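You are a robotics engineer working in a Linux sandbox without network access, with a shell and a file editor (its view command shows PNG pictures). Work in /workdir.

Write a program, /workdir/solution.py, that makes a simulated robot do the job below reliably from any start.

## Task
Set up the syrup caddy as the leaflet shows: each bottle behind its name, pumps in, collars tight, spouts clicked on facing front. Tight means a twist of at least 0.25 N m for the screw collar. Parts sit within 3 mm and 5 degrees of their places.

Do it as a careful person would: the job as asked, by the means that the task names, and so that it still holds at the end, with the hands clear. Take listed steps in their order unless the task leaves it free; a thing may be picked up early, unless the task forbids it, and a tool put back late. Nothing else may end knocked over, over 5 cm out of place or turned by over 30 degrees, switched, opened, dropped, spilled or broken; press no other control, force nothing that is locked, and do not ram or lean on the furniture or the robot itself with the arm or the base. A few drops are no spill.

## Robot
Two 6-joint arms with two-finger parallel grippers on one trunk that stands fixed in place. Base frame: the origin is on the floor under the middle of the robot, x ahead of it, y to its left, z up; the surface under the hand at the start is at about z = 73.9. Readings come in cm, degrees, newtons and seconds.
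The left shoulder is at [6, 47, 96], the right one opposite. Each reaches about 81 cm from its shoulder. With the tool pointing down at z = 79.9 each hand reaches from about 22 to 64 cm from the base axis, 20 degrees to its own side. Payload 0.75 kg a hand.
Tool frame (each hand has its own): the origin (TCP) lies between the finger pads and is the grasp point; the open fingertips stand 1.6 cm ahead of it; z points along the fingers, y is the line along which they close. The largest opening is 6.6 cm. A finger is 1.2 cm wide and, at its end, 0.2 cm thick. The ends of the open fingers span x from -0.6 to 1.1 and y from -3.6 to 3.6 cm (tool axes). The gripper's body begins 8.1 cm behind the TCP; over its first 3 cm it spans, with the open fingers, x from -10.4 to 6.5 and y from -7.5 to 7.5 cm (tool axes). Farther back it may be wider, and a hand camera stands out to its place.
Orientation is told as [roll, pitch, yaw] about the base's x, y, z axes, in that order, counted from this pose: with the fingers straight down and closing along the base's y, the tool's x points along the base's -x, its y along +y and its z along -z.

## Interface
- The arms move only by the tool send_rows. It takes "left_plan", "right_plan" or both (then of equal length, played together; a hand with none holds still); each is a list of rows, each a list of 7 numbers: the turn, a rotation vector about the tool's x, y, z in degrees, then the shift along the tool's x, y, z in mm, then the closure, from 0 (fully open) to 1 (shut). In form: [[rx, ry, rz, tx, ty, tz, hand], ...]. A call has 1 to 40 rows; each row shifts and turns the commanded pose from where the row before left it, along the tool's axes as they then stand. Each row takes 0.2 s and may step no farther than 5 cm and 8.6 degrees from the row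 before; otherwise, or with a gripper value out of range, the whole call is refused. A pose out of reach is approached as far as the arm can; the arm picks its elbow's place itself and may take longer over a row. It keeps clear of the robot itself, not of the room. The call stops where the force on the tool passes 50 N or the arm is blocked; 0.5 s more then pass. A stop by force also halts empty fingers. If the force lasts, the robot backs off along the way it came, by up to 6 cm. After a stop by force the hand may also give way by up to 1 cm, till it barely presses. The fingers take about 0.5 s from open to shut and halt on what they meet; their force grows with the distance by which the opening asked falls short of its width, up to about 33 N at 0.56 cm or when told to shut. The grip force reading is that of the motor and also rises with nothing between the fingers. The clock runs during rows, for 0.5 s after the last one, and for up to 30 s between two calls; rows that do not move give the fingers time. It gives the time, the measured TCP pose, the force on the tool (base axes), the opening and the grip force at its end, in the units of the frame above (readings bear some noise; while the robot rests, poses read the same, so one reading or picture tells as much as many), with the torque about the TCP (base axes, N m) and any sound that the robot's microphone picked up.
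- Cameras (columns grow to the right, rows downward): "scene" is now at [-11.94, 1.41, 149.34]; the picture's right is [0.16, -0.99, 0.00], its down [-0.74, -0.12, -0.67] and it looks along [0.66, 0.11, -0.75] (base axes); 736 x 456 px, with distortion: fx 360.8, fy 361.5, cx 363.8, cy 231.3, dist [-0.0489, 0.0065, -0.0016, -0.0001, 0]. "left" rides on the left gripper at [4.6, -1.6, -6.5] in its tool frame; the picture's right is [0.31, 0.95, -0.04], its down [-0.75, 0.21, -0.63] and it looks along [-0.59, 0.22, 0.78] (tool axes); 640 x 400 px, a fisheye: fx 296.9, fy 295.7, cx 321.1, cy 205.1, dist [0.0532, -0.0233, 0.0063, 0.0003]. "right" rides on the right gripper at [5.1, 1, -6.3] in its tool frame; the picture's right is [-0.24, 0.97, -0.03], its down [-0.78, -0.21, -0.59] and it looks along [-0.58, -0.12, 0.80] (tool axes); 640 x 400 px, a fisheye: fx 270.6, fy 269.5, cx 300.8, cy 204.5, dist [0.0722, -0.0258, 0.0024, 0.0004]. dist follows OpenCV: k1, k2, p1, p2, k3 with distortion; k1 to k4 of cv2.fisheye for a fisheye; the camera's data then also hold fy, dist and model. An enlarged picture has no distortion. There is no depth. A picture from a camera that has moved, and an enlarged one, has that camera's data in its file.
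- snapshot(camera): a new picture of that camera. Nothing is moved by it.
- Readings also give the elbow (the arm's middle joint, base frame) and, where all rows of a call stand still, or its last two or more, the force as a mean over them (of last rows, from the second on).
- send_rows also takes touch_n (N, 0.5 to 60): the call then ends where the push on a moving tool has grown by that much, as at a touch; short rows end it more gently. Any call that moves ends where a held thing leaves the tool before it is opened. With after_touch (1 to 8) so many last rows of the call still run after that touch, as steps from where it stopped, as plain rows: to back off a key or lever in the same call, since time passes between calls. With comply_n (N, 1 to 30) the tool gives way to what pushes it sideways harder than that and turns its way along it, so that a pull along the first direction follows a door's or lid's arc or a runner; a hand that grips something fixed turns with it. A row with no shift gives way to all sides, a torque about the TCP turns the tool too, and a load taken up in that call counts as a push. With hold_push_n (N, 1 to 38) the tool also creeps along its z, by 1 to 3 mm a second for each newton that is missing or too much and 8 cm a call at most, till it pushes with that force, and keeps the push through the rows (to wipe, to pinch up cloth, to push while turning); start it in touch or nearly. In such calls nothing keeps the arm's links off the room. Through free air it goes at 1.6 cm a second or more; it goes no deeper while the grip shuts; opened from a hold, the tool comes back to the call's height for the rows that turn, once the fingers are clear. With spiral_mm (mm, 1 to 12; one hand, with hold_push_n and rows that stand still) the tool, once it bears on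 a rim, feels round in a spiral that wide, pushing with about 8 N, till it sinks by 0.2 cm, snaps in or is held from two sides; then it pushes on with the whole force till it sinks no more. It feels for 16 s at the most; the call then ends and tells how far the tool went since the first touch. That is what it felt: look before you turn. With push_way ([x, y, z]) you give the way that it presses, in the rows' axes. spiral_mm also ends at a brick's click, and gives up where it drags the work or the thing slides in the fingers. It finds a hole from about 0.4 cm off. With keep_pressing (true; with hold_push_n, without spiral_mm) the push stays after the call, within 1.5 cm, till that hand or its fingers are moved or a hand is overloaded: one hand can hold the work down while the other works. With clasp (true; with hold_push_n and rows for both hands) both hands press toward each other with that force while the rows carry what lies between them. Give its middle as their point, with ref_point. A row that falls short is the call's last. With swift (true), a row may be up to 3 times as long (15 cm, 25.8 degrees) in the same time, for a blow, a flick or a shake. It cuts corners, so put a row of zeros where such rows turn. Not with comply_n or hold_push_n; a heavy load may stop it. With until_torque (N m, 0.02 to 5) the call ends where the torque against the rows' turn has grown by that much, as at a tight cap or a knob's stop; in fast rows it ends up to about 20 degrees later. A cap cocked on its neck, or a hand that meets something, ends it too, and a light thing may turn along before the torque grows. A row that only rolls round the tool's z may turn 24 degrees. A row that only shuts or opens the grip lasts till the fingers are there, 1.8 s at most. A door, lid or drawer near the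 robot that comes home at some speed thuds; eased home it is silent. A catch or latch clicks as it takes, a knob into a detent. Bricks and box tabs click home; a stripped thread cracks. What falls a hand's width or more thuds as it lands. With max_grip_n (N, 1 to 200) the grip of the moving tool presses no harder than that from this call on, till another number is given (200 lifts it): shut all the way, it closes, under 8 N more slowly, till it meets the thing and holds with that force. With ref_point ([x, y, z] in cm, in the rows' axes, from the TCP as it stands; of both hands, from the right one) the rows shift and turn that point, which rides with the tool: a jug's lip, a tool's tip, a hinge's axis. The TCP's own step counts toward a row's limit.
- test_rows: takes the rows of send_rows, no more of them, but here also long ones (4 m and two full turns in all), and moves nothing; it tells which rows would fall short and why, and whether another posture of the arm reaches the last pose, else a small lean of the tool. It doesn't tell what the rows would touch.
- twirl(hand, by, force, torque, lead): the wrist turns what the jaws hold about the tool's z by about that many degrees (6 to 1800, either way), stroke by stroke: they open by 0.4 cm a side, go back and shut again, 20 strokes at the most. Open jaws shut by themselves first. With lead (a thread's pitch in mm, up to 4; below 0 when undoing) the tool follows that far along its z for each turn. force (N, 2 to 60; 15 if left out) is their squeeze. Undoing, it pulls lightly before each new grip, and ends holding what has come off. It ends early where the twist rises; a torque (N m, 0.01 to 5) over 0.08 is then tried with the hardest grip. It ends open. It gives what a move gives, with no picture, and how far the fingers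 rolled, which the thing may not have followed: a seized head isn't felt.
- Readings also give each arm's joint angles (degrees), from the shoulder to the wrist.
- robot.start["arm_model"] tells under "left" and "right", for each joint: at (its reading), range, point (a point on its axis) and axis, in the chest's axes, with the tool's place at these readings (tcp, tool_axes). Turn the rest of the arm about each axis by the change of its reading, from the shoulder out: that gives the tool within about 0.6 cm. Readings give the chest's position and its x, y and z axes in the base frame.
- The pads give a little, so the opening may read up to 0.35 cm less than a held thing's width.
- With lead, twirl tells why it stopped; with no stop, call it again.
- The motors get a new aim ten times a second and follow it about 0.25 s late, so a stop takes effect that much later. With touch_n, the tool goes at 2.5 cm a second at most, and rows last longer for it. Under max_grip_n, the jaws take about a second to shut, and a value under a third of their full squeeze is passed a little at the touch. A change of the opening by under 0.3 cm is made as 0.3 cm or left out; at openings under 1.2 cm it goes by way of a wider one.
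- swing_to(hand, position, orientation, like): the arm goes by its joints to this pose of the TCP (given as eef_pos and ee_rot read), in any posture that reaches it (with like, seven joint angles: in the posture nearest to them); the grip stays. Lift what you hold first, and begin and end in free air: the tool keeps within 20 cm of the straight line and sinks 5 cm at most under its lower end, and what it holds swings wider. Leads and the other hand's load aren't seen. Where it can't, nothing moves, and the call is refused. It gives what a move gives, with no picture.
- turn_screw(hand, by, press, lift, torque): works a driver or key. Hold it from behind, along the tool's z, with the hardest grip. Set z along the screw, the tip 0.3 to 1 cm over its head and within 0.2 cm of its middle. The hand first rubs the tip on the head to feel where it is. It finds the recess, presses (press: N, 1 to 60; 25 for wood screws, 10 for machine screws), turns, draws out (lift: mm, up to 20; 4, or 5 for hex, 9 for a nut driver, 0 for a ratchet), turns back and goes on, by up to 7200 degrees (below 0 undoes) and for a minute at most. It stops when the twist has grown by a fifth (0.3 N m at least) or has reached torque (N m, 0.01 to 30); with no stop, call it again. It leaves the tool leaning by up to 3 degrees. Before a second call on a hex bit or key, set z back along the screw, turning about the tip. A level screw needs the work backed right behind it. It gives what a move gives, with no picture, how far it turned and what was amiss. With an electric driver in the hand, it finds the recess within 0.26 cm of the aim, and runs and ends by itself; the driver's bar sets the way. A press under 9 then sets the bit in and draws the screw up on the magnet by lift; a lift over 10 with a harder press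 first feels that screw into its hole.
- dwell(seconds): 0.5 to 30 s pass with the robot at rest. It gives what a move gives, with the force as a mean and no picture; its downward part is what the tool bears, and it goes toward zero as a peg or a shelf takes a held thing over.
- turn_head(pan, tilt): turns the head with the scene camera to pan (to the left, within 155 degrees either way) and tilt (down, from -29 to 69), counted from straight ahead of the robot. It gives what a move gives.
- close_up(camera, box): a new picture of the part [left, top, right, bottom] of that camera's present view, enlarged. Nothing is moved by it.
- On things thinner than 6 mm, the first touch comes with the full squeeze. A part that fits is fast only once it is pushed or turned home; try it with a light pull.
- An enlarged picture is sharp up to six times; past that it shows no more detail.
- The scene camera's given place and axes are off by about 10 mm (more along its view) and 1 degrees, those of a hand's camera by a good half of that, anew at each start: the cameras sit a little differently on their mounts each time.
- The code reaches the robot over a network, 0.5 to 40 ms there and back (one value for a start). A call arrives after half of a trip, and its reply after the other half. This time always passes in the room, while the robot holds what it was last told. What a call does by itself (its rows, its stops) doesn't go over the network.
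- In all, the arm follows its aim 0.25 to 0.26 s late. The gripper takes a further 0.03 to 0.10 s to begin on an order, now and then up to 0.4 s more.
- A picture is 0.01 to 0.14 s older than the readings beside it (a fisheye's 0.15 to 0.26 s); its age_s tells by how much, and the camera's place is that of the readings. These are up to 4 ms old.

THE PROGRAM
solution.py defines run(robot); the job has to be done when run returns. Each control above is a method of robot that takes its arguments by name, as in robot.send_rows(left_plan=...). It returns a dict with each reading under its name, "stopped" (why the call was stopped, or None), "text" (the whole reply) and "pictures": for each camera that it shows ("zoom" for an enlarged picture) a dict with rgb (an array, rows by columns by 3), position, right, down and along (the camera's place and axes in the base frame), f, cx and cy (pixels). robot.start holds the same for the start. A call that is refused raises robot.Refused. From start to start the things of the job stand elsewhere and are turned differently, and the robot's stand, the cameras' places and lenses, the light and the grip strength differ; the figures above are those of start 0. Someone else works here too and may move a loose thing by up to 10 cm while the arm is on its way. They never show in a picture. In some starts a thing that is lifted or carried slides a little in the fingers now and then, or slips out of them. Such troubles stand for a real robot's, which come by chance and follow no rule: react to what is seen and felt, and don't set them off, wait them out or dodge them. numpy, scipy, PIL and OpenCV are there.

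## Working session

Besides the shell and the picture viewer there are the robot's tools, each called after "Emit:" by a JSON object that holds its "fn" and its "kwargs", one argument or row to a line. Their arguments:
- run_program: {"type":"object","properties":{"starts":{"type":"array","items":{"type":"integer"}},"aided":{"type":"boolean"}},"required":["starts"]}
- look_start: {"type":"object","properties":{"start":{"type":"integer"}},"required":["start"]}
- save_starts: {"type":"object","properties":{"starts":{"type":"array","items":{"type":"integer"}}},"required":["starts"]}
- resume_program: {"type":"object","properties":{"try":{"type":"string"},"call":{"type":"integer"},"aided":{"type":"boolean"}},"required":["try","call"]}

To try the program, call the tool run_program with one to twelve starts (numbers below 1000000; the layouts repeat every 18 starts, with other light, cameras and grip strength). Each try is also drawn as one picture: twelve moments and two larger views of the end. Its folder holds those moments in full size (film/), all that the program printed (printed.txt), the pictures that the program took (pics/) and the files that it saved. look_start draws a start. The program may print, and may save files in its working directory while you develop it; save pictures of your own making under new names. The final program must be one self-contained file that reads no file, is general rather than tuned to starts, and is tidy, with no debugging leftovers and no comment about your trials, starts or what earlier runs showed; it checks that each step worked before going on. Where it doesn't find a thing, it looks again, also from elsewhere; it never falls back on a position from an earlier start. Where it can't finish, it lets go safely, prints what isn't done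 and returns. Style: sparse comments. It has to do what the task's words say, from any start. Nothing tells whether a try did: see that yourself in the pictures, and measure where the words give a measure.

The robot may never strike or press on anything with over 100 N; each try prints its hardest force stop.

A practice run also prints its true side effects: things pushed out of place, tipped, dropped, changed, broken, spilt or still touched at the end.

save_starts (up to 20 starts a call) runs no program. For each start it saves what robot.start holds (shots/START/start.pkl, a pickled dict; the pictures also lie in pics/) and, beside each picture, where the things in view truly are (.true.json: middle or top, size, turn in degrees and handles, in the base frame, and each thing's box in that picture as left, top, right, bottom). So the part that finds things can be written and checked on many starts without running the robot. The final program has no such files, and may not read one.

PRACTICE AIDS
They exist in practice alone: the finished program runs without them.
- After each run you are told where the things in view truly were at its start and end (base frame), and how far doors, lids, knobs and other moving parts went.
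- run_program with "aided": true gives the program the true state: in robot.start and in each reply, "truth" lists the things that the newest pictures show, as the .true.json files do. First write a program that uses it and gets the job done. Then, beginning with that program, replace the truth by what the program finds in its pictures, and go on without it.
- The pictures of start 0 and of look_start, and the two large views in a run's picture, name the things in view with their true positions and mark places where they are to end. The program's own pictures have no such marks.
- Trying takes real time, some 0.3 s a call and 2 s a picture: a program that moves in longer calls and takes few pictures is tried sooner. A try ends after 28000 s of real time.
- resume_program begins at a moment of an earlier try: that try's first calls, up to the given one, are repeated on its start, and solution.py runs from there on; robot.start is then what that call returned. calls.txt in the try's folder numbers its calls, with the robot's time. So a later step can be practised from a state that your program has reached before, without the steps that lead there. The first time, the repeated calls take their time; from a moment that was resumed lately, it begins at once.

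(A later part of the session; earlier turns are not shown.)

```bash
cd /workdir && ls && wc -l src/* && cat mk.sh ex.sh sum.sh && ls dev
```

```text
dev
ed.py
ex.sh
lay.py
mk.sh
mont.py
old
pics
runs
shots
solution.py
src
start0
stat.py
sum.sh
t.py
t2.py
t3.py
   86 src/10_geom.py
  159 src/20_view.py
  175 src/30_fit.py
  162 src/35_shapes.py
  270 src/40_arm.py
  157 src/50_eyes.py
  170 src/60_world.py
  165 src/70_plan.py
  582 src/80_job.py
    9 src/90_main.py
 1935 total
#!/bin/bash
cd /workdir; for f in src/[1-8]*.py dev/hooks.py "$@"; do cat $f; echo; echo; done > solution.py; python -c "exec(compile(open('solution.py').read(),'solution.py','exec'))"
#!/bin/bash
awk -v a=$2 -v b=$3 '$1>=a && $1<=b' /workdir/runs/$1/log.txt | sed -e 's/ [0-9.]*s$//' -e "s/; the commanded pose.*//" | grep -vE "${5:-^$}" | cut -c1-${4:-230}; echo
#!/bin/bash
for d in /workdir/runs/$1_start*; do echo "== ${d##*/}"; grep -E "PRINT|END|Trace|REFUSED|GAVE|UNDONE \['" $d/log.txt | sed -e 's/; the commanded.*//' -e 's/Traceback.*\(File.*File.*\)/\1/' | cut -c1-${2:-260} | uniq -f1 -c | sed "s#^ *1 ##;s#^ *##" | head -${3:-14}; python - $d/log.txt <<'P'
import sys,re
for l in open(sys.argv[1]):
    if 'VERDICT' in l:
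        parts=l.split('|'); out=[re.search(r'\[.*yaw \S+',l).group(0)]
        for p in parts:
            r=re.findall(r'(\w*)\((\S+) (\S+) z(\S+) y(\S+) t(\S+)\)',p)
            if r: out.append(f"{','.join(x[0] for x in r if x[0])} n{len(r)} d{max(max(abs(float(x[1])),abs(float(x[2]))) for x in r)} z{'/'.join(sorted(set(x[3] for x in r)))} y{max(abs(int(x[4])) for x in r)} t{max(int(x[5]) for x in r)}")
        print('V',' |'.join(out))
P
done
arm0.py
base0.py
bench.py
caddy_p.py
exp1.py
finger_p.py
fit_parts.py
hooks.py
job1.py
job2.py
job3.py
kin0.py
load.py
main1.py
main2.py
main3.py
main4.py
main5.py
main6.py
meas.pkl
obs.pkl
obs2.pkl
offline.py
ov.py
parts_p.py
peek.py
s1.py
slips.py
viz.py
```

```bash
cd /workdir && cat src/10_* src/2* 
```

```text
import functools
import itertools

import cv2
import numpy as np
from scipy.optimize import least_squares
from scipy.spatial import ConvexHull
from scipy.spatial.transform import Rotation

DEG = np.pi / 180
UP = np.array([0.0, 0.0, 1.0])
DOWN_TOOL = np.diag([-1.0, 1.0, -1.0])


def turn(v):
    return cv2.Rodrigues(np.array(v, float))[0]


def turn_of(R):
    return Rotation.from_matrix(R).as_rotvec()


def about_z(degrees):
    return turn(UP * degrees * DEG)


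def unit(v):
    return v / (np.linalg.norm(v, axis=-1, keepdims=True) + 1e-12)


def norm(v):
    return float(np.linalg.norm(v))


def wrap(angle, period=360.0):
    return (angle + period / 2) % period - period / 2


def pose(p=(0, 0, 0), R=None):
    T = np.eye(4)
    T[:3, 3] = p
    if R is not None:
        T[:3, :3] = R
    return T


def inv(T):
    return np.linalg.inv(T)


def apply(T, points):
    return np.asarray(points, float) @ T[:3, :3].T + T[:3, 3]


def step(x):
    """The small motion given by three shifts and a rotation vector."""
    return pose(x[:3], turn(x[3:6]))


def scaled(s):
    return np.diag([s, s, s, 1.0])


def shifted(T, by):
    return pose(by) @ T


def up(T, by):
    return shifted(T, UP * by)


def back(T, by):
    return T @ pose(-UP * by)


def yaw_of(T):
    return np.arctan2(T[1, 0] - T[0, 1], T[0, 0] + T[1, 1]) / DEG


def lean_of(T):
    return np.arccos(np.clip(T[2, 2], -1, 1)) / DEG


def tool(yaw, tilt=0.0):
    """Tool axes with the fingers tilted from straight down toward the heading yaw."""
    return about_z(yaw) @ turn([0, -tilt * DEG, 0]) @ DOWN_TOOL
class View:
    """A picture with its lens; T is the camera's pose as the robot tells it."""

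    def __init__(self, pic):
        self.rgb = np.asarray(pic["rgb"], np.float32)
        self.h, self.w = self.rgb.shape[:2]
        self.f = np.array([pic["f"], pic.get("fy", pic["f"])])
        self.c = np.array([pic["cx"], pic["cy"]])
        self.model, self.dist = pic.get("model"), pic.get("dist")
        u, _, vt = np.linalg.svd(np.array([pic["right"], pic["down"], pic["along"]]).T)
        self.T = pose(pic["position"], u @ vt)
        self.smooth = cv2.GaussianBlur(self.rgb, (0, 0), 0.8)
        self.fields = {}
        self.usable = np.zeros((self.h, self.w), np.uint8)
        self.usable[3:-3, 3:-3] = 1
        if self.model == "fisheye":
            v, u = np.mgrid[:self.h, :self.w]
            radius = np.hypot(u - self.c[0], v - self.c[1])
            lit = radius[self.smooth.max(2) > 25]
            self.usable[radius > np.percentile(lit, 99.9) - 6] = 0

    def project(self, P):
        x, y, z = P[..., 0], P[..., 1], P[..., 2]
        k = self.dist
        if self.model == "fisheye":
            r = np.hypot(x, y) + 1e-9
            t = np.minimum(np.arctan2(r, z), 1.6)
            t2 = t * t
            g = t * (1 + t2 * (k[0] + t2 * (k[1] + t2 * (k[2] + t2 * k[3])))) / r
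            a, b = x * g, y * g
        else:
            z = np.maximum(z, 1e-3)
            a, b = x / z, y / z
            if k is not None:
                r2 = np.minimum(a * a + b * b, 4.0)
                g = 1 + r2 * (k[0] + r2 * (k[1] + r2 * k[4]))
                a, b = (a * g + 2 * k[2] * a * b + k[3] * (r2 + 2 * a * a),
                        b * g + 2 * k[3] * a * b + k[2] * (r2 + 2 * b * b))
        return np.stack([a, b], -1) * self.f + self.c

    def rays(self, uv):
        ab = (np.asarray(uv, float) - self.c) / self.f
        if self.model == "fisheye":
            k, r = self.dist, np.linalg.norm(ab, axis=-1, keepdims=True) + 1e-9
            t = r
            for _ in range(8):
                t2 = t * t
                t = r / (1 + t2 * (k[0] + t2 * (k[1] + t2 * (k[2] + t2 * k[3]))))
            return np.concatenate([ab / r * np.sin(t), np.cos(t)], -1)
        P = np.concatenate([ab, np.ones_like(ab[..., :1])], -1)
        if self.dist is not None:
            for _ in range(8):
                P[..., :2] += (uv - self.project(P)) / self.f
        return unit(P)

    def sees(self, uv):
        u, v = np.rint(np.clip(uv, 0, [self.w - 1, self.h - 1])).astype(int).T
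        return self.usable[v, u].T > 0

    def sample(self, uv, image=None):
        image = self.smooth if image is None else image
        flat = np.clip(uv, -9, 9999).reshape(-1, 2).astype(np.float32)
        grid = np.resize(flat, (-(-len(flat) // 512), 512, 2))
        out = cv2.remap(image, grid, None, cv2.INTER_LINEAR, borderMode=cv2.BORDER_REPLICATE)
        return out.reshape(-1, *image.shape[2:])[:len(flat)].reshape(*uv.shape[:-1], *image.shape[2:])


class Hull:
    def __init__(self, corners):
        self.planes = np.unique(ConvexHull(corners).equations.round(6), axis=0)

    def span(self, eye, d, skin):
        """Where the rays eye + t d enter and leave the solid, grown by skin."""
        rate = d @ self.planes[:, :3].T + 1e-12
        t = (skin - self.planes[:, 3] - self.planes[:, :3] @ eye) / rate
        return np.where(rate < 0, t, -np.inf).max(1), np.where(rate > 0, t, np.inf).min(1)

    def distance(self, points):
        return (points @ self.planes[:, :3].T + self.planes[:, 3]).max(1)


def box(low, high):
    return Hull(list(itertools.product(*zip(low, high))))


class Drum:
    def __init__(self, r, z0, z1):
        self.r, self.slab = r, box([-r, -r, z0], [r, r, z1])

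    def span(self, eye, d, skin):
        enter, leave = self.slab.span(eye, d, skin)
        a = (d[:, :2] ** 2).sum(1) + 1e-12
        b = d[:, :2] @ eye[:2] / a
        root = np.sqrt(np.maximum(b * b - (eye[:2] @ eye[:2] - (self.r + skin) ** 2) / a, 0))
        return np.maximum(enter, -b - root), np.minimum(leave, -b + root)

    def distance(self, points):
        return np.maximum(self.slab.distance(points), np.hypot(*points[:, :2].T) - self.r)


def hidden(solids, eye, points, skin):
    out = np.zeros(len(points), bool)
    for solid in solids:
        enter, leave = solid.span(eye, points - eye, skin)
        out |= (enter < leave) & (enter < 1) & (leave > 0)
    return out


# An edge is a set of rows: point, tangent, outward direction, kind, weight.
ANY, LIGHT, DARK, TINT = 0, 1, 2, 3


def edge(points, tangent, outward, kind, weight):
    rows = np.zeros((len(points), 11))
    rows[:, :3], rows[:, 3:6], rows[:, 6:9], rows[:, 9], rows[:, 10] = points, tangent, outward, kind, weight
    return rows


def line(a, b, n, outward=(0, 0, 0), kind=ANY, weight=1.0):
    a, b = np.array(a, float), np.array(b, float)
    return edge(a + np.outer((np.arange(n) + 0.7) / (n + 0.4), b - a), unit(b - a), outward, kind, weight)


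def frame(corners, counts, kind=ANY, weight=1.0):
    c = np.array(corners, float)
    return np.vstack([line(c[i - 1], c[i], counts[i % 2], unit((c[i - 1] + c[i]) / 2 - c.mean(0)), kind, weight)
                      for i in range(4)])


def ring(r, z, n, kind=ANY, weight=1.0, half=0, eye=None):
    """A circle round the axis; half 1 keeps the arc whose wall faces the eye, -1 the other."""
    t = np.arange(n) * 2 * np.pi / n
    out = np.stack([np.cos(t), np.sin(t), 0 * t], 1)
    rows = edge(out * r + UP * z, np.cross(UP, out), out, kind, weight)
    return rows[half * (out @ eye - r) > 0] if half else rows


def rod(a, b, r, eye, n, kind=ANY, weight=1.0):
    """The two outlines of a round rod."""
    a, b = np.array(a, float), np.array(b, float)
    axis = unit(b - a)
    to_eye = eye - a - axis * ((eye - a) @ axis)
    c = min(r / norm(to_eye), 1.0)
    sides = [unit(to_eye) * c + s * np.cross(axis, unit(to_eye)) * np.sqrt(1 - c * c) for s in (-1, 1)]
    return np.vstack([line(a + r * o, b + r * o, n, o, kind, weight) for o in sides])


def rim(r, z, face, eye, n, kind, weight=1.0):
    """The arc of a round end, facing up (1) or down (-1), that lies on the outline."""
    return ring(r, z, n, kind, weight, -1 if face * (eye[2] - z) > 0 else 1, eye)


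def dome(centre, r, eye, n, kind=ANY, weight=1.0, way=UP):
    """The outline of the half of a ball that faces the given way."""
    sight = unit(eye - centre)
    across = unit(np.cross(sight, way))
    t = (np.arange(n) + 0.5) * 2 * np.pi / n
    out = np.outer(np.cos(t), across) + np.outer(np.sin(t), np.cross(sight, across))
    return edge(centre + r * out, np.cross(sight, out), out, kind, weight)[out @ way > 0]
```

```bash
cd /workdir && cat src/3* 
```

```text
class Outline:
    """The visible edge points of a shape that stands at M in a camera's frame."""

    def __init__(self, view, shape, M, others=()):
        eye = inv(M)[:3, 3]
        rows = shape.edges(eye)
        rows = rows[~hidden(shape.solids, eye, rows[:, :3], -0.04)]
        self.total = max(rows[:, 10].sum(), 1e-6)
        P = apply(M, rows[:, :3])
        keep = view.sees(view.project(P)) & (P[:, 2] > 0.5)
        for other, N in others:
            N = inv(N)
            keep &= ~hidden(other.solids, N[:3, 3], apply(N, P), 0.08)
        rows = rows[keep]
        self.view, self.points, self.kind, self.weight = view, rows[:, :3], rows[:, 9], rows[:, 10]
        self.uv = view.project(P[keep])
        self.tangent = unit(view.project(apply(M, self.points + 0.01 * rows[:, 3:6])) - self.uv)
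        self.normal = self.tangent[:, ::-1] * [1, -1]
        outward = view.project(apply(M, self.points + 0.01 * rows[:, 6:9])) - self.uv
        self.normal[(outward * self.normal).sum(1) < 0] *= -1

    def scan(self, reach):
        """Edge strength, 0 to 1, at each pixel across the outline."""
        t = np.arange(-reach - 2, reach + 3.0)
        at = self.uv[:, None] + t[:, None] * self.normal[:, None]
        colour = np.mean([self.view.sample(at + k * self.tangent[:, None]) for k in (-2, -1, 0, 1, 2)], 0)
        inner, outer = colour[:, :-2], colour[:, 2:]
        slope = np.linalg.norm(inner - outer, axis=2)
        contrast = np.linalg.norm(np.log((inner + 15) / (outer + 15)), axis=2)[:, 1:-1]
        kind = self.kind[:, None]
        whiter = inner.min(2) - outer.min(2)
        slope[(kind == LIGHT) & (whiter < 0)] = 0
        slope[(kind == TINT) & (whiter > 0)] = 0
        slope[(kind == DARK) & (inner.max(2) > outer.max(2))] = 0
        a, b, c = slope[:, :-2], slope[:, 1:-1], slope[:, 2:]
        peak = (b > a) & (b >= c) & (contrast > 0.04)
        self.offset = t[2:-2] + np.clip(0.5 * (a - c) / np.minimum(a - 2 * b + c, -1e-9), -0.5, 0.5)
        self.strength = np.where(peak, contrast / (contrast + 0.1), 0)

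    def moved(self, M):
        return ((self.view.project(apply(M, self.points)) - self.uv) * self.normal).sum(1)

    def match(self, moved, width):
        """For each point the likeliest edge of the picture, and how well it agrees."""
        good = self.strength * np.exp(-0.5 * ((self.offset - moved[:, None]) / width) ** 2)
        best = good.argmax(1)
        rows = np.arange(len(best))
        return self.offset[rows, best], good[rows, best]


def outlines(sights, reach=0):
    """sights: (view, shape, pose in the camera, weight); those of no weight only hide others."""
    found = []
    for i, (view, shape, M, weight) in enumerate(sights):
        if weight > 0:
            o = Outline(view, shape, M, [s[1:3] for j, s in enumerate(sights) if j != i and s[0] is view])
            o.index, o.weight, o.total = i, o.weight * weight, o.total * weight
            if len(o.points):
                found.append(o)
                if reach:
                    o.scan(reach)
    return found


def slopes(sights, x, spread, lines):
    """How far the outlines have moved at x, and how they move with each parameter's spread."""
    def moved(y):
        now = sights(y)
        return np.concatenate([o.moved(now[o.index][2]) for o in lines])

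    base = moved(x)
    J = np.zeros((len(base), len(x)))
    for k in np.flatnonzero(spread):
        J[:, k] = (moved(x + np.eye(len(x))[k] * spread[k] * 1e-3) - base) * 1e3
    return base, J


class Fit:
    """Moves parameters x (zero beforehand, give or take spread) till the shapes' edges lie on the pictures'."""

    def __init__(self, sights, spread, x=None, widths=(5, 3, 2, 1.3, 1.0)):
        spread = np.asarray(spread, float)
        x = np.zeros(len(spread)) if x is None else np.array(x, float)
        safe = np.where(spread > 0, spread, 1)
        self.x, self.score, self.seen, self.guess, self.doubt = x, 0.0, 0.0, 0, np.diag(spread ** 2)
        for width in widths:
            lines = outlines(sights(x), int(2.5 * width + 2))
            if not lines:
                return
            _, J = slopes(sights, x, spread, lines)
            weight = np.concatenate([o.weight for o in lines])
            cuts = np.cumsum([len(o.weight) for o in lines])[:-1]
            dz = np.zeros(len(x))
            for _ in range(6):
                pairs = [o.match(m, width) for o, m in zip(lines, np.split(J @ dz, cuts))]
                offset, good = map(np.concatenate, zip(*pairs))
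                w = weight * good / (1.5 * width) ** 2
                H = J.T @ (J * w[:, None]) + np.eye(len(x))
                dz = np.linalg.solve(H, J.T @ (w * offset) - x / safe * (spread > 0))
            x = x + dz * spread
        self.x = x
        self.score = float(weight @ good / weight.sum())
        self.seen = float(weight.sum() / sum(o.total for o in lines))
        self.doubt = np.linalg.inv(H) * np.outer(spread, spread)

    @property
    def worth(self):
        return self.score * (0.7 + 0.3 * self.seen)


def edge_field(view, blur):
    """Per pixel: the doubled direction of colour edges, and the ways in which it gets whiter and brighter."""
    if blur not in view.fields:
        def slope(a):
            return [cv2.Sobel(a, cv2.CV_32F, *d, scale=0.25) for d in ((1, 0), (0, 1))]

        colour = np.log(cv2.GaussianBlur(view.rgb, (0, 0), 1.1) + 30)
        gx, gy = slope(colour)
        xx, yy, xy = (gx * gx).sum(2), (gy * gy).sum(2), (gx * gy).sum(2)
        maps = [(xx - yy) / (xx + yy + 0.006), 2 * xy / (xx + yy + 0.006)]
        for level in (colour.min(2), colour.max(2)):
            gx, gy = slope(level)
            size = np.hypot(gx, gy)
            maps += [g * size / (size * size + 0.005) for g in (gx, gy)]
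        view.fields[blur] = np.dstack([cv2.GaussianBlur(m * view.usable, (0, 0), blur) * view.usable for m in maps])
    return view.fields[blur]


def sweep(sights, reach, blur, keep):
    """The best-looking parameters on a grid; reach tells how far each one is varied."""
    axes = list(reach)
    lines = outlines(sights(np.zeros(6)))
    if not lines:
        return []
    nudged = [sights(np.eye(6)[k] * reach[k] * 0.01) for k in axes]
    flows = [np.stack([o.view.project(apply(n[o.index][2], o.points)) - o.uv for n in nudged], 0) * 100 for o in lines]
    pixels = np.sqrt((np.concatenate(flows, 1) ** 2).sum(2).mean(1))
    counts = np.ceil(pixels / (1.3 * blur))
    counts = np.ceil(counts * min(1.0, (20000 / np.prod(2 * counts + 1)) ** (1 / len(axes))))
    trials = np.stack(np.meshgrid(*[np.arange(-n, n + 1) / max(n, 1) for n in counts]), -1).reshape(-1, len(axes))
    total = np.zeros(len(trials))
    for o, flow in zip(lines, flows):
        field = edge_field(o.view, blur)
        (nx, ny), kind = o.normal.T, o.kind
        white, dark = (kind == TINT) * 1.0 - (kind == LIGHT), kind == DARK
        plain = np.where(kind == ANY, 1.0, 0.5)
        wanted = np.stack([plain * (nx * nx - ny * ny), plain * 2 * nx * ny,
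                           white * nx, white * ny, dark * nx, dark * ny], 1) * o.weight[:, None]
        for i in range(0, len(trials), 500):
            u, v = [np.clip(o.uv[:, k] + 0.5 + trials[i:i + 500] @ flow[..., k], 0, top - 1).astype(int)
                    for k, top in enumerate((o.view.w, o.view.h))]
            found = field.reshape(-1, 6).take(v * o.view.w + u, 0)
            total[i:i + 500] += found.reshape(len(u), -1) @ wanted.ravel().astype(np.float32)
    total /= sum(0.7 * o.weight.sum() + 0.3 * o.total for o in lines)
    best = []
    for _ in range(keep):
        i = total.argmax()
        if total[i] <= 0:
            break
        x = np.zeros(6)
        x[axes] = trials[i] * [reach[k] for k in axes]
        best.append((total[i], x))
        total[np.linalg.norm((trials - trials[i]) * pixels, axis=1) < 2.5 * blur] = 0
    return best


def search(guesses, spread, reach, blur=3.0, keep=3):
    """The best fit that begins with a sweep round one of the guesses; its guess tells which."""
    found = sorted(((value, i, x) for i, sights in enumerate(guesses) for value, x in sweep(sights, reach, blur, keep)),
                   key=lambda c: -c[0])
    fits, starts = [], [c for c in found[:keep] if c[0] > 0.6 * found[0][0]]
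    for _, i, x in starts + [(0, 0, None)] * (len(guesses) == 1 or not starts):
        fits.append(Fit(guesses[i], spread, x, (4, 2.5, 1.5, 1.0)))
        fits[-1].guess = i
    return max(fits, key=lambda fit: fit.worth)
# Shapes in cm at their nominal size. The caddy's and the stand's x points away from their front.
POCKET_PITCH, POCKET_FLOOR, POCKET_RIM = 7.82, 0.96, 4.96
NECK_TOP, STEM_TOP, NIB_TOP, TUBE_END = 11.6, 2.2, 3.5, -9.8
TRAY_FLOOR, RACK_TOP, THREAD_TRAVEL = 0.8, 11.2, 0.77


def level_frame(x0, x1, y0, y1, z, counts, kind=ANY, weight=1.0):
    return frame([[x0, y0, z], [x0, y1, z], [x1, y1, z], [x1, y0, z]], counts, kind, weight)


def upright_frame(x, y0, y1, z0, z1, counts, kind):
    return frame([[x, y0, z0], [x, y1, z0], [x, y1, z1], [x, y0, z1]], counts, kind)


def lattice(low, high, pitch):
    return np.array(list(itertools.product(*[np.linspace(a, b, int(np.ceil((b - a) / pitch)) + 1)
                                             for a, b in zip(low, high)])))


def hoops(*sizes):
    return np.vstack([ring(r, z, 12)[:, :3] for r, z in sizes])


def resting(pitch, roll=0, yaws=range(0, 360, 15)):
    return [about_z(yaw) @ turn([0, pitch * DEG, 0]) @ turn([roll * DEG, 0, 0]) for yaw in yaws]


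class Shape:
    """solids and points give the bulk; core lies within reach of a patch of the given tone;
    upright and fallen list the ways in which the thing rests; sure is the score at which it counts as found."""

    fallen, sure = [], 0.5

    def edges(self, eye):
        return self.rows


class Part(Shape):
    """Gripped at its core, which then lies at pad in the tool's frame, with the tool at best slant degrees off
    its axis. It goes on from rise above its seat, a height over the bottle's foot."""

    pad, weight = np.array([0.3, 0, 1.1]), 0.0
    turns = range(0, 360, 20)


class Finger(Shape):
    solids = [Hull([[0.86, 0, 1.6], [0.86, 0.22, 1.6], [-0.12, 0, 1.6], [-0.12, 0.22, 1.6], [-3.2, 0.8, -7],
                    [1.1, 0.8, -7], [1.9, 2.4, -3.5], [-1.9, 2.4, -3.5], [1.9, 2.4, -7]]),
              box([-2.1, 1.7, -8], [1.8, 3.5, -2.2])]
    rows = np.vstack([line([0.86, 0, 1.6], [-0.12, 0, 1.6], 8, [0, -0.3, 1], DARK),
                      line([-0.12, 0, 1.6], [-2.11, 0.54, -4], 16, [-1, 0, 0], DARK),
                      line([0.86, 0.22, 1.6], [1.55, 1.68, -1.8], 16, [0.5, 1, 0], DARK)])


class Caddy(Shape):
    name, tone, core, reach = "caddy", ANY, UP * 2.5, 7
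    upright = resting(0, yaws=range(-45, 46, 15))
    points = lattice([-4.55, -12.1, 0], [4.55, 12.1, 0], 1.5)

    def __init__(self):
        self.solids = [box([-4.55, -12.1, 0], [4.55, 12.1, 0.87])]
        rows = [level_frame(-4.55, 4.55, -12.1, 12.1, z, (12, 30), ANY, w) for z, w in ((0, 0.3), (0.87, 0.6))]
        for y in (-POCKET_PITCH, 0, POCKET_PITCH):
            self.solids.append(box([-3.11, y - 3.11, 0], [3.11, y + 3.11, POCKET_RIM]))
            rows += [level_frame(-a, a, y - a, y + a, POCKET_RIM, (8, 8), kind, 0.6)
                     for a, kind in ((3.11, LIGHT), (2.875, DARK))]
            rows += [line([i, y + j, 0.87], [i, y + j, POCKET_RIM], 4, weight=0.3)
                     for i in (-3.11, 3.11) for j in (-3.11, 3.11)]
            rows.append(upright_frame(-3.15, y - 2.7, y + 2.7, 1.6, 4.18, (5, 9), TINT))
        self.rows = np.vstack(rows)


class Stand(Shape):
    name, tone, core, reach = "stand", ANY, UP * 0.8, 7
    upright = resting(0, yaws=range(-45, 46, 15))
    points = lattice([-10, -11, 0], [10, 11, 0], 22)
    solids = ([box([-10, -11, 0], [10, 11, TRAY_FLOOR - 0.1]), box([5, -9.5, 8.85], [8.2, 9.5, RACK_TOP - 0.15])]
              + [box([5.7, y - 1, 0], [7.5, y + 1, 9]) for y in (-8, 8)])
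    rows = np.vstack([level_frame(-10, 10, -11, 11, z, (20, 20)) for z in (0, 1.1)]
                     + [level_frame(5, 8.2, -9.5, 9.5, z, (4, 20)) for z in (8.85, RACK_TOP)]
                     + [line([x, y, 1], [x, y, 8.85], 6) for x in (5.7, 7.5) for y in (-9, -7, 7, 9)])


class Bottle(Part):
    name, tone, core, reach = "bottle", LIGHT, UP * 10.75, 2
    width, opening, slant, most_slant, seat, rise, weight = 2.35, 4.5, 25, 45, 0.0, 4.4, 0.3
    turns = range(0, 360, 90)
    upright, fallen = resting(0, yaws=range(0, 90, 15)), [resting(90)]
    solids = [Hull([[i * x, j * y, z] for i in (-1, 1) for j in (-1, 1) for x, y in ((2.5, 2.15), (2.15, 2.5))
                    for z in (0.2, 8.9)]), Drum(1.2, 8, NECK_TOP)]
    points = np.vstack([lattice([-2.45, -2.45, 0], [2.45, 2.45, 9], 2), hoops((1.35, NECK_TOP))])

    def edges(self, eye):
        rows = [rim(1.35, NECK_TOP, 1, eye, 24, LIGHT), ring(0.85, NECK_TOP, 24, DARK),
                rod([0, 0, 10.4], [0, 0, 11.3], 1.33, eye, 3, LIGHT, 0.5), ring(1.25, 10.03, 24, LIGHT, 0.7, 1, eye)]
        for R in map(about_z, self.turns):
            x, y, z = eye @ R
            face = []
            if x > 2.5 + 0.2 * norm(eye):
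                face.append(upright_frame(2.5, -2.12, 2.12, 4.66, 7.47, (5, 8), LIGHT))
            if (x > 2.5) != (z < 0):
                face.append(line([2.44, -2.2, 0.08], [2.44, 2.2, 0.08], 6, weight=0.5))
            if (x > 2.5) != (z > 9.1):
                face.append(line([2.44, -2.2, 9.1], [2.44, 2.2, 9.1], 7))
            if (x > 2.5) != (y > 2.5):
                corner = rod([2.15, 2.15, 0.3], [2.15, 2.15, 8.8], 0.35, eye @ R, 12)
                face.append(corner[corner[:, 6] + corner[:, 7] > 0])
            rows += [edge(*(f[:, k:k + 3] @ R.T for k in (0, 3, 6)), f[:, 9], f[:, 10]) for f in face]
        return np.vstack(rows)


class Pump(Part):
    name, tone, core, reach = "pump", LIGHT, UP * 1.1, 2
    width, opening, slant, most_slant, seat, rise = 1.24, 3.2, 25, 65, 11.8, 10.1
    upright, fallen = [np.eye(3)], [resting(84)]
    solids = [Drum(1.2, 0, 0.25), Drum(0.7, -2.3, STEM_TOP), Drum(0.4, 0, 3.3), Drum(0.24, -9.4, 0)]
    points = hoops((1.2, 0), (0.3, NIB_TOP), (0.75, -2.3), (0.25, -5), (0.25, -7.5), (0.2, TUBE_END))

    def edges(self, eye):
        kind = LIGHT if norm(eye) > 20 else ANY  # a hand nearby shades it
        return np.vstack([ring(1.2, 0.25, 28, kind), rim(1.2, 0.05, -1, eye, 28, kind, 0.7),
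                          rod(UP * 0.6, UP * STEM_TOP, 0.7, eye, 7, kind), rim(0.5, 2.48, 1, eye, 16, kind, 0.7),
                          rod(UP * 2.6, UP * 3.2, 0.4, eye, 4, kind), rim(0.28, NIB_TOP, 1, eye, 12, kind),
                          rod(UP * -2.3, UP * -0.3, 0.75, eye, 6, kind), rod(UP * -9.3, UP * -3.5, 0.245, eye, 14, ANY, 0.7),
                          rim(0.13, TUBE_END, -1, eye, 8, ANY, 0.7)])


class Collar(Part):
    name, tone, core, reach = "collar", DARK, UP * 0.95, 1.6
    width, opening, slant, most_slant, seat, rise = 3.36, 5.0, 12, 35, 11.17, 4.1
    upright, fallen = [np.eye(3)], [resting(180, yaws=[0]), resting(90)]
    solids = [Drum(1.71, 0, 1.69)]
    points = hoops((1.75, 0), (1.75, 1.69))

    def edges(self, eye):
        rows = [rim(1.71, 1.69, 1, eye, 36, DARK), rim(1.76, 0, -1, eye, 36, DARK, 0.7), ring(0.76, 1.69, 20),
                ring(1.42, 0, 20), rod(UP * 0.1, UP * 1.6, 1.75, eye, 5, DARK, 0.7)]
        if not 0 < eye[2] < 1.69:
            rows.append(ring(1.71, 1.69 * (eye[2] > 0), 36, ANY, 0.5, 1, eye))
        return np.vstack(rows)


class Spout(Part):
    name, tone, core, reach = "spout", DARK, UP * 1.9, 1.2
    width, opening, slant, most_slant, seat, rise = 2.65, 4.3, 0, 12, 14.08, 1.3
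    turns, sure = [0], 0.42
    upright = resting(0)
    fallen = [resting(20), resting(180)] + [resting(15, roll) for roll in (-90, -66, 66, 90)]
    solids = [Drum(1.4, 1.32, 2.45), Drum(1.21, 1.32, 2.62), Drum(0.82, 0, 1.4), box([0, -0.25, 1.75], [3.9, 0.25, 2.2])]
    points = np.vstack([hoops((0.82, 0), (1.4, 1.32), (1.4, 2.45), (1.2, 2.62)),
                        lattice([1.5, -0.3, 1.7], [3.8, 0.3, 2.3], 0.6), lattice([4.2, -0.3, 1.15], [4.2, 0.3, 1.15], 1)])

    def edges(self, eye):
        bend, mouth = np.array([3.65, 0, 1.96]), np.array([4.03, 0, 1.38])
        return np.vstack([rim(1.4, 2.45, 1, eye, 32, DARK), rod(UP * 1.32, UP * 2.45, 1.4, eye, 4, DARK),
                          rim(1.4, 1.32, -1, eye, 32, DARK, 0.5), ring(1.21, 2.62, 24, ANY, 0.4),
                          rod(UP * 0, UP * 1.2, 0.82, eye, 4, DARK), rim(0.82, 0, -1, eye, 16, DARK, 0.7),
                          ring(0.43, 0, 12, DARK, 0.5), rod([1.5, 0, 2.03], bend, 0.36, eye, 10, DARK),
                          dome(mouth, 0.38, eye, 10, DARK, 0.7, unit(mouth - bend))])


FINGER, CADDY, STAND, BOTTLE, PUMP, COLLAR, SPOUT = Finger(), Caddy(), Stand(), Bottle(), Pump(), Collar(), Spout()
```

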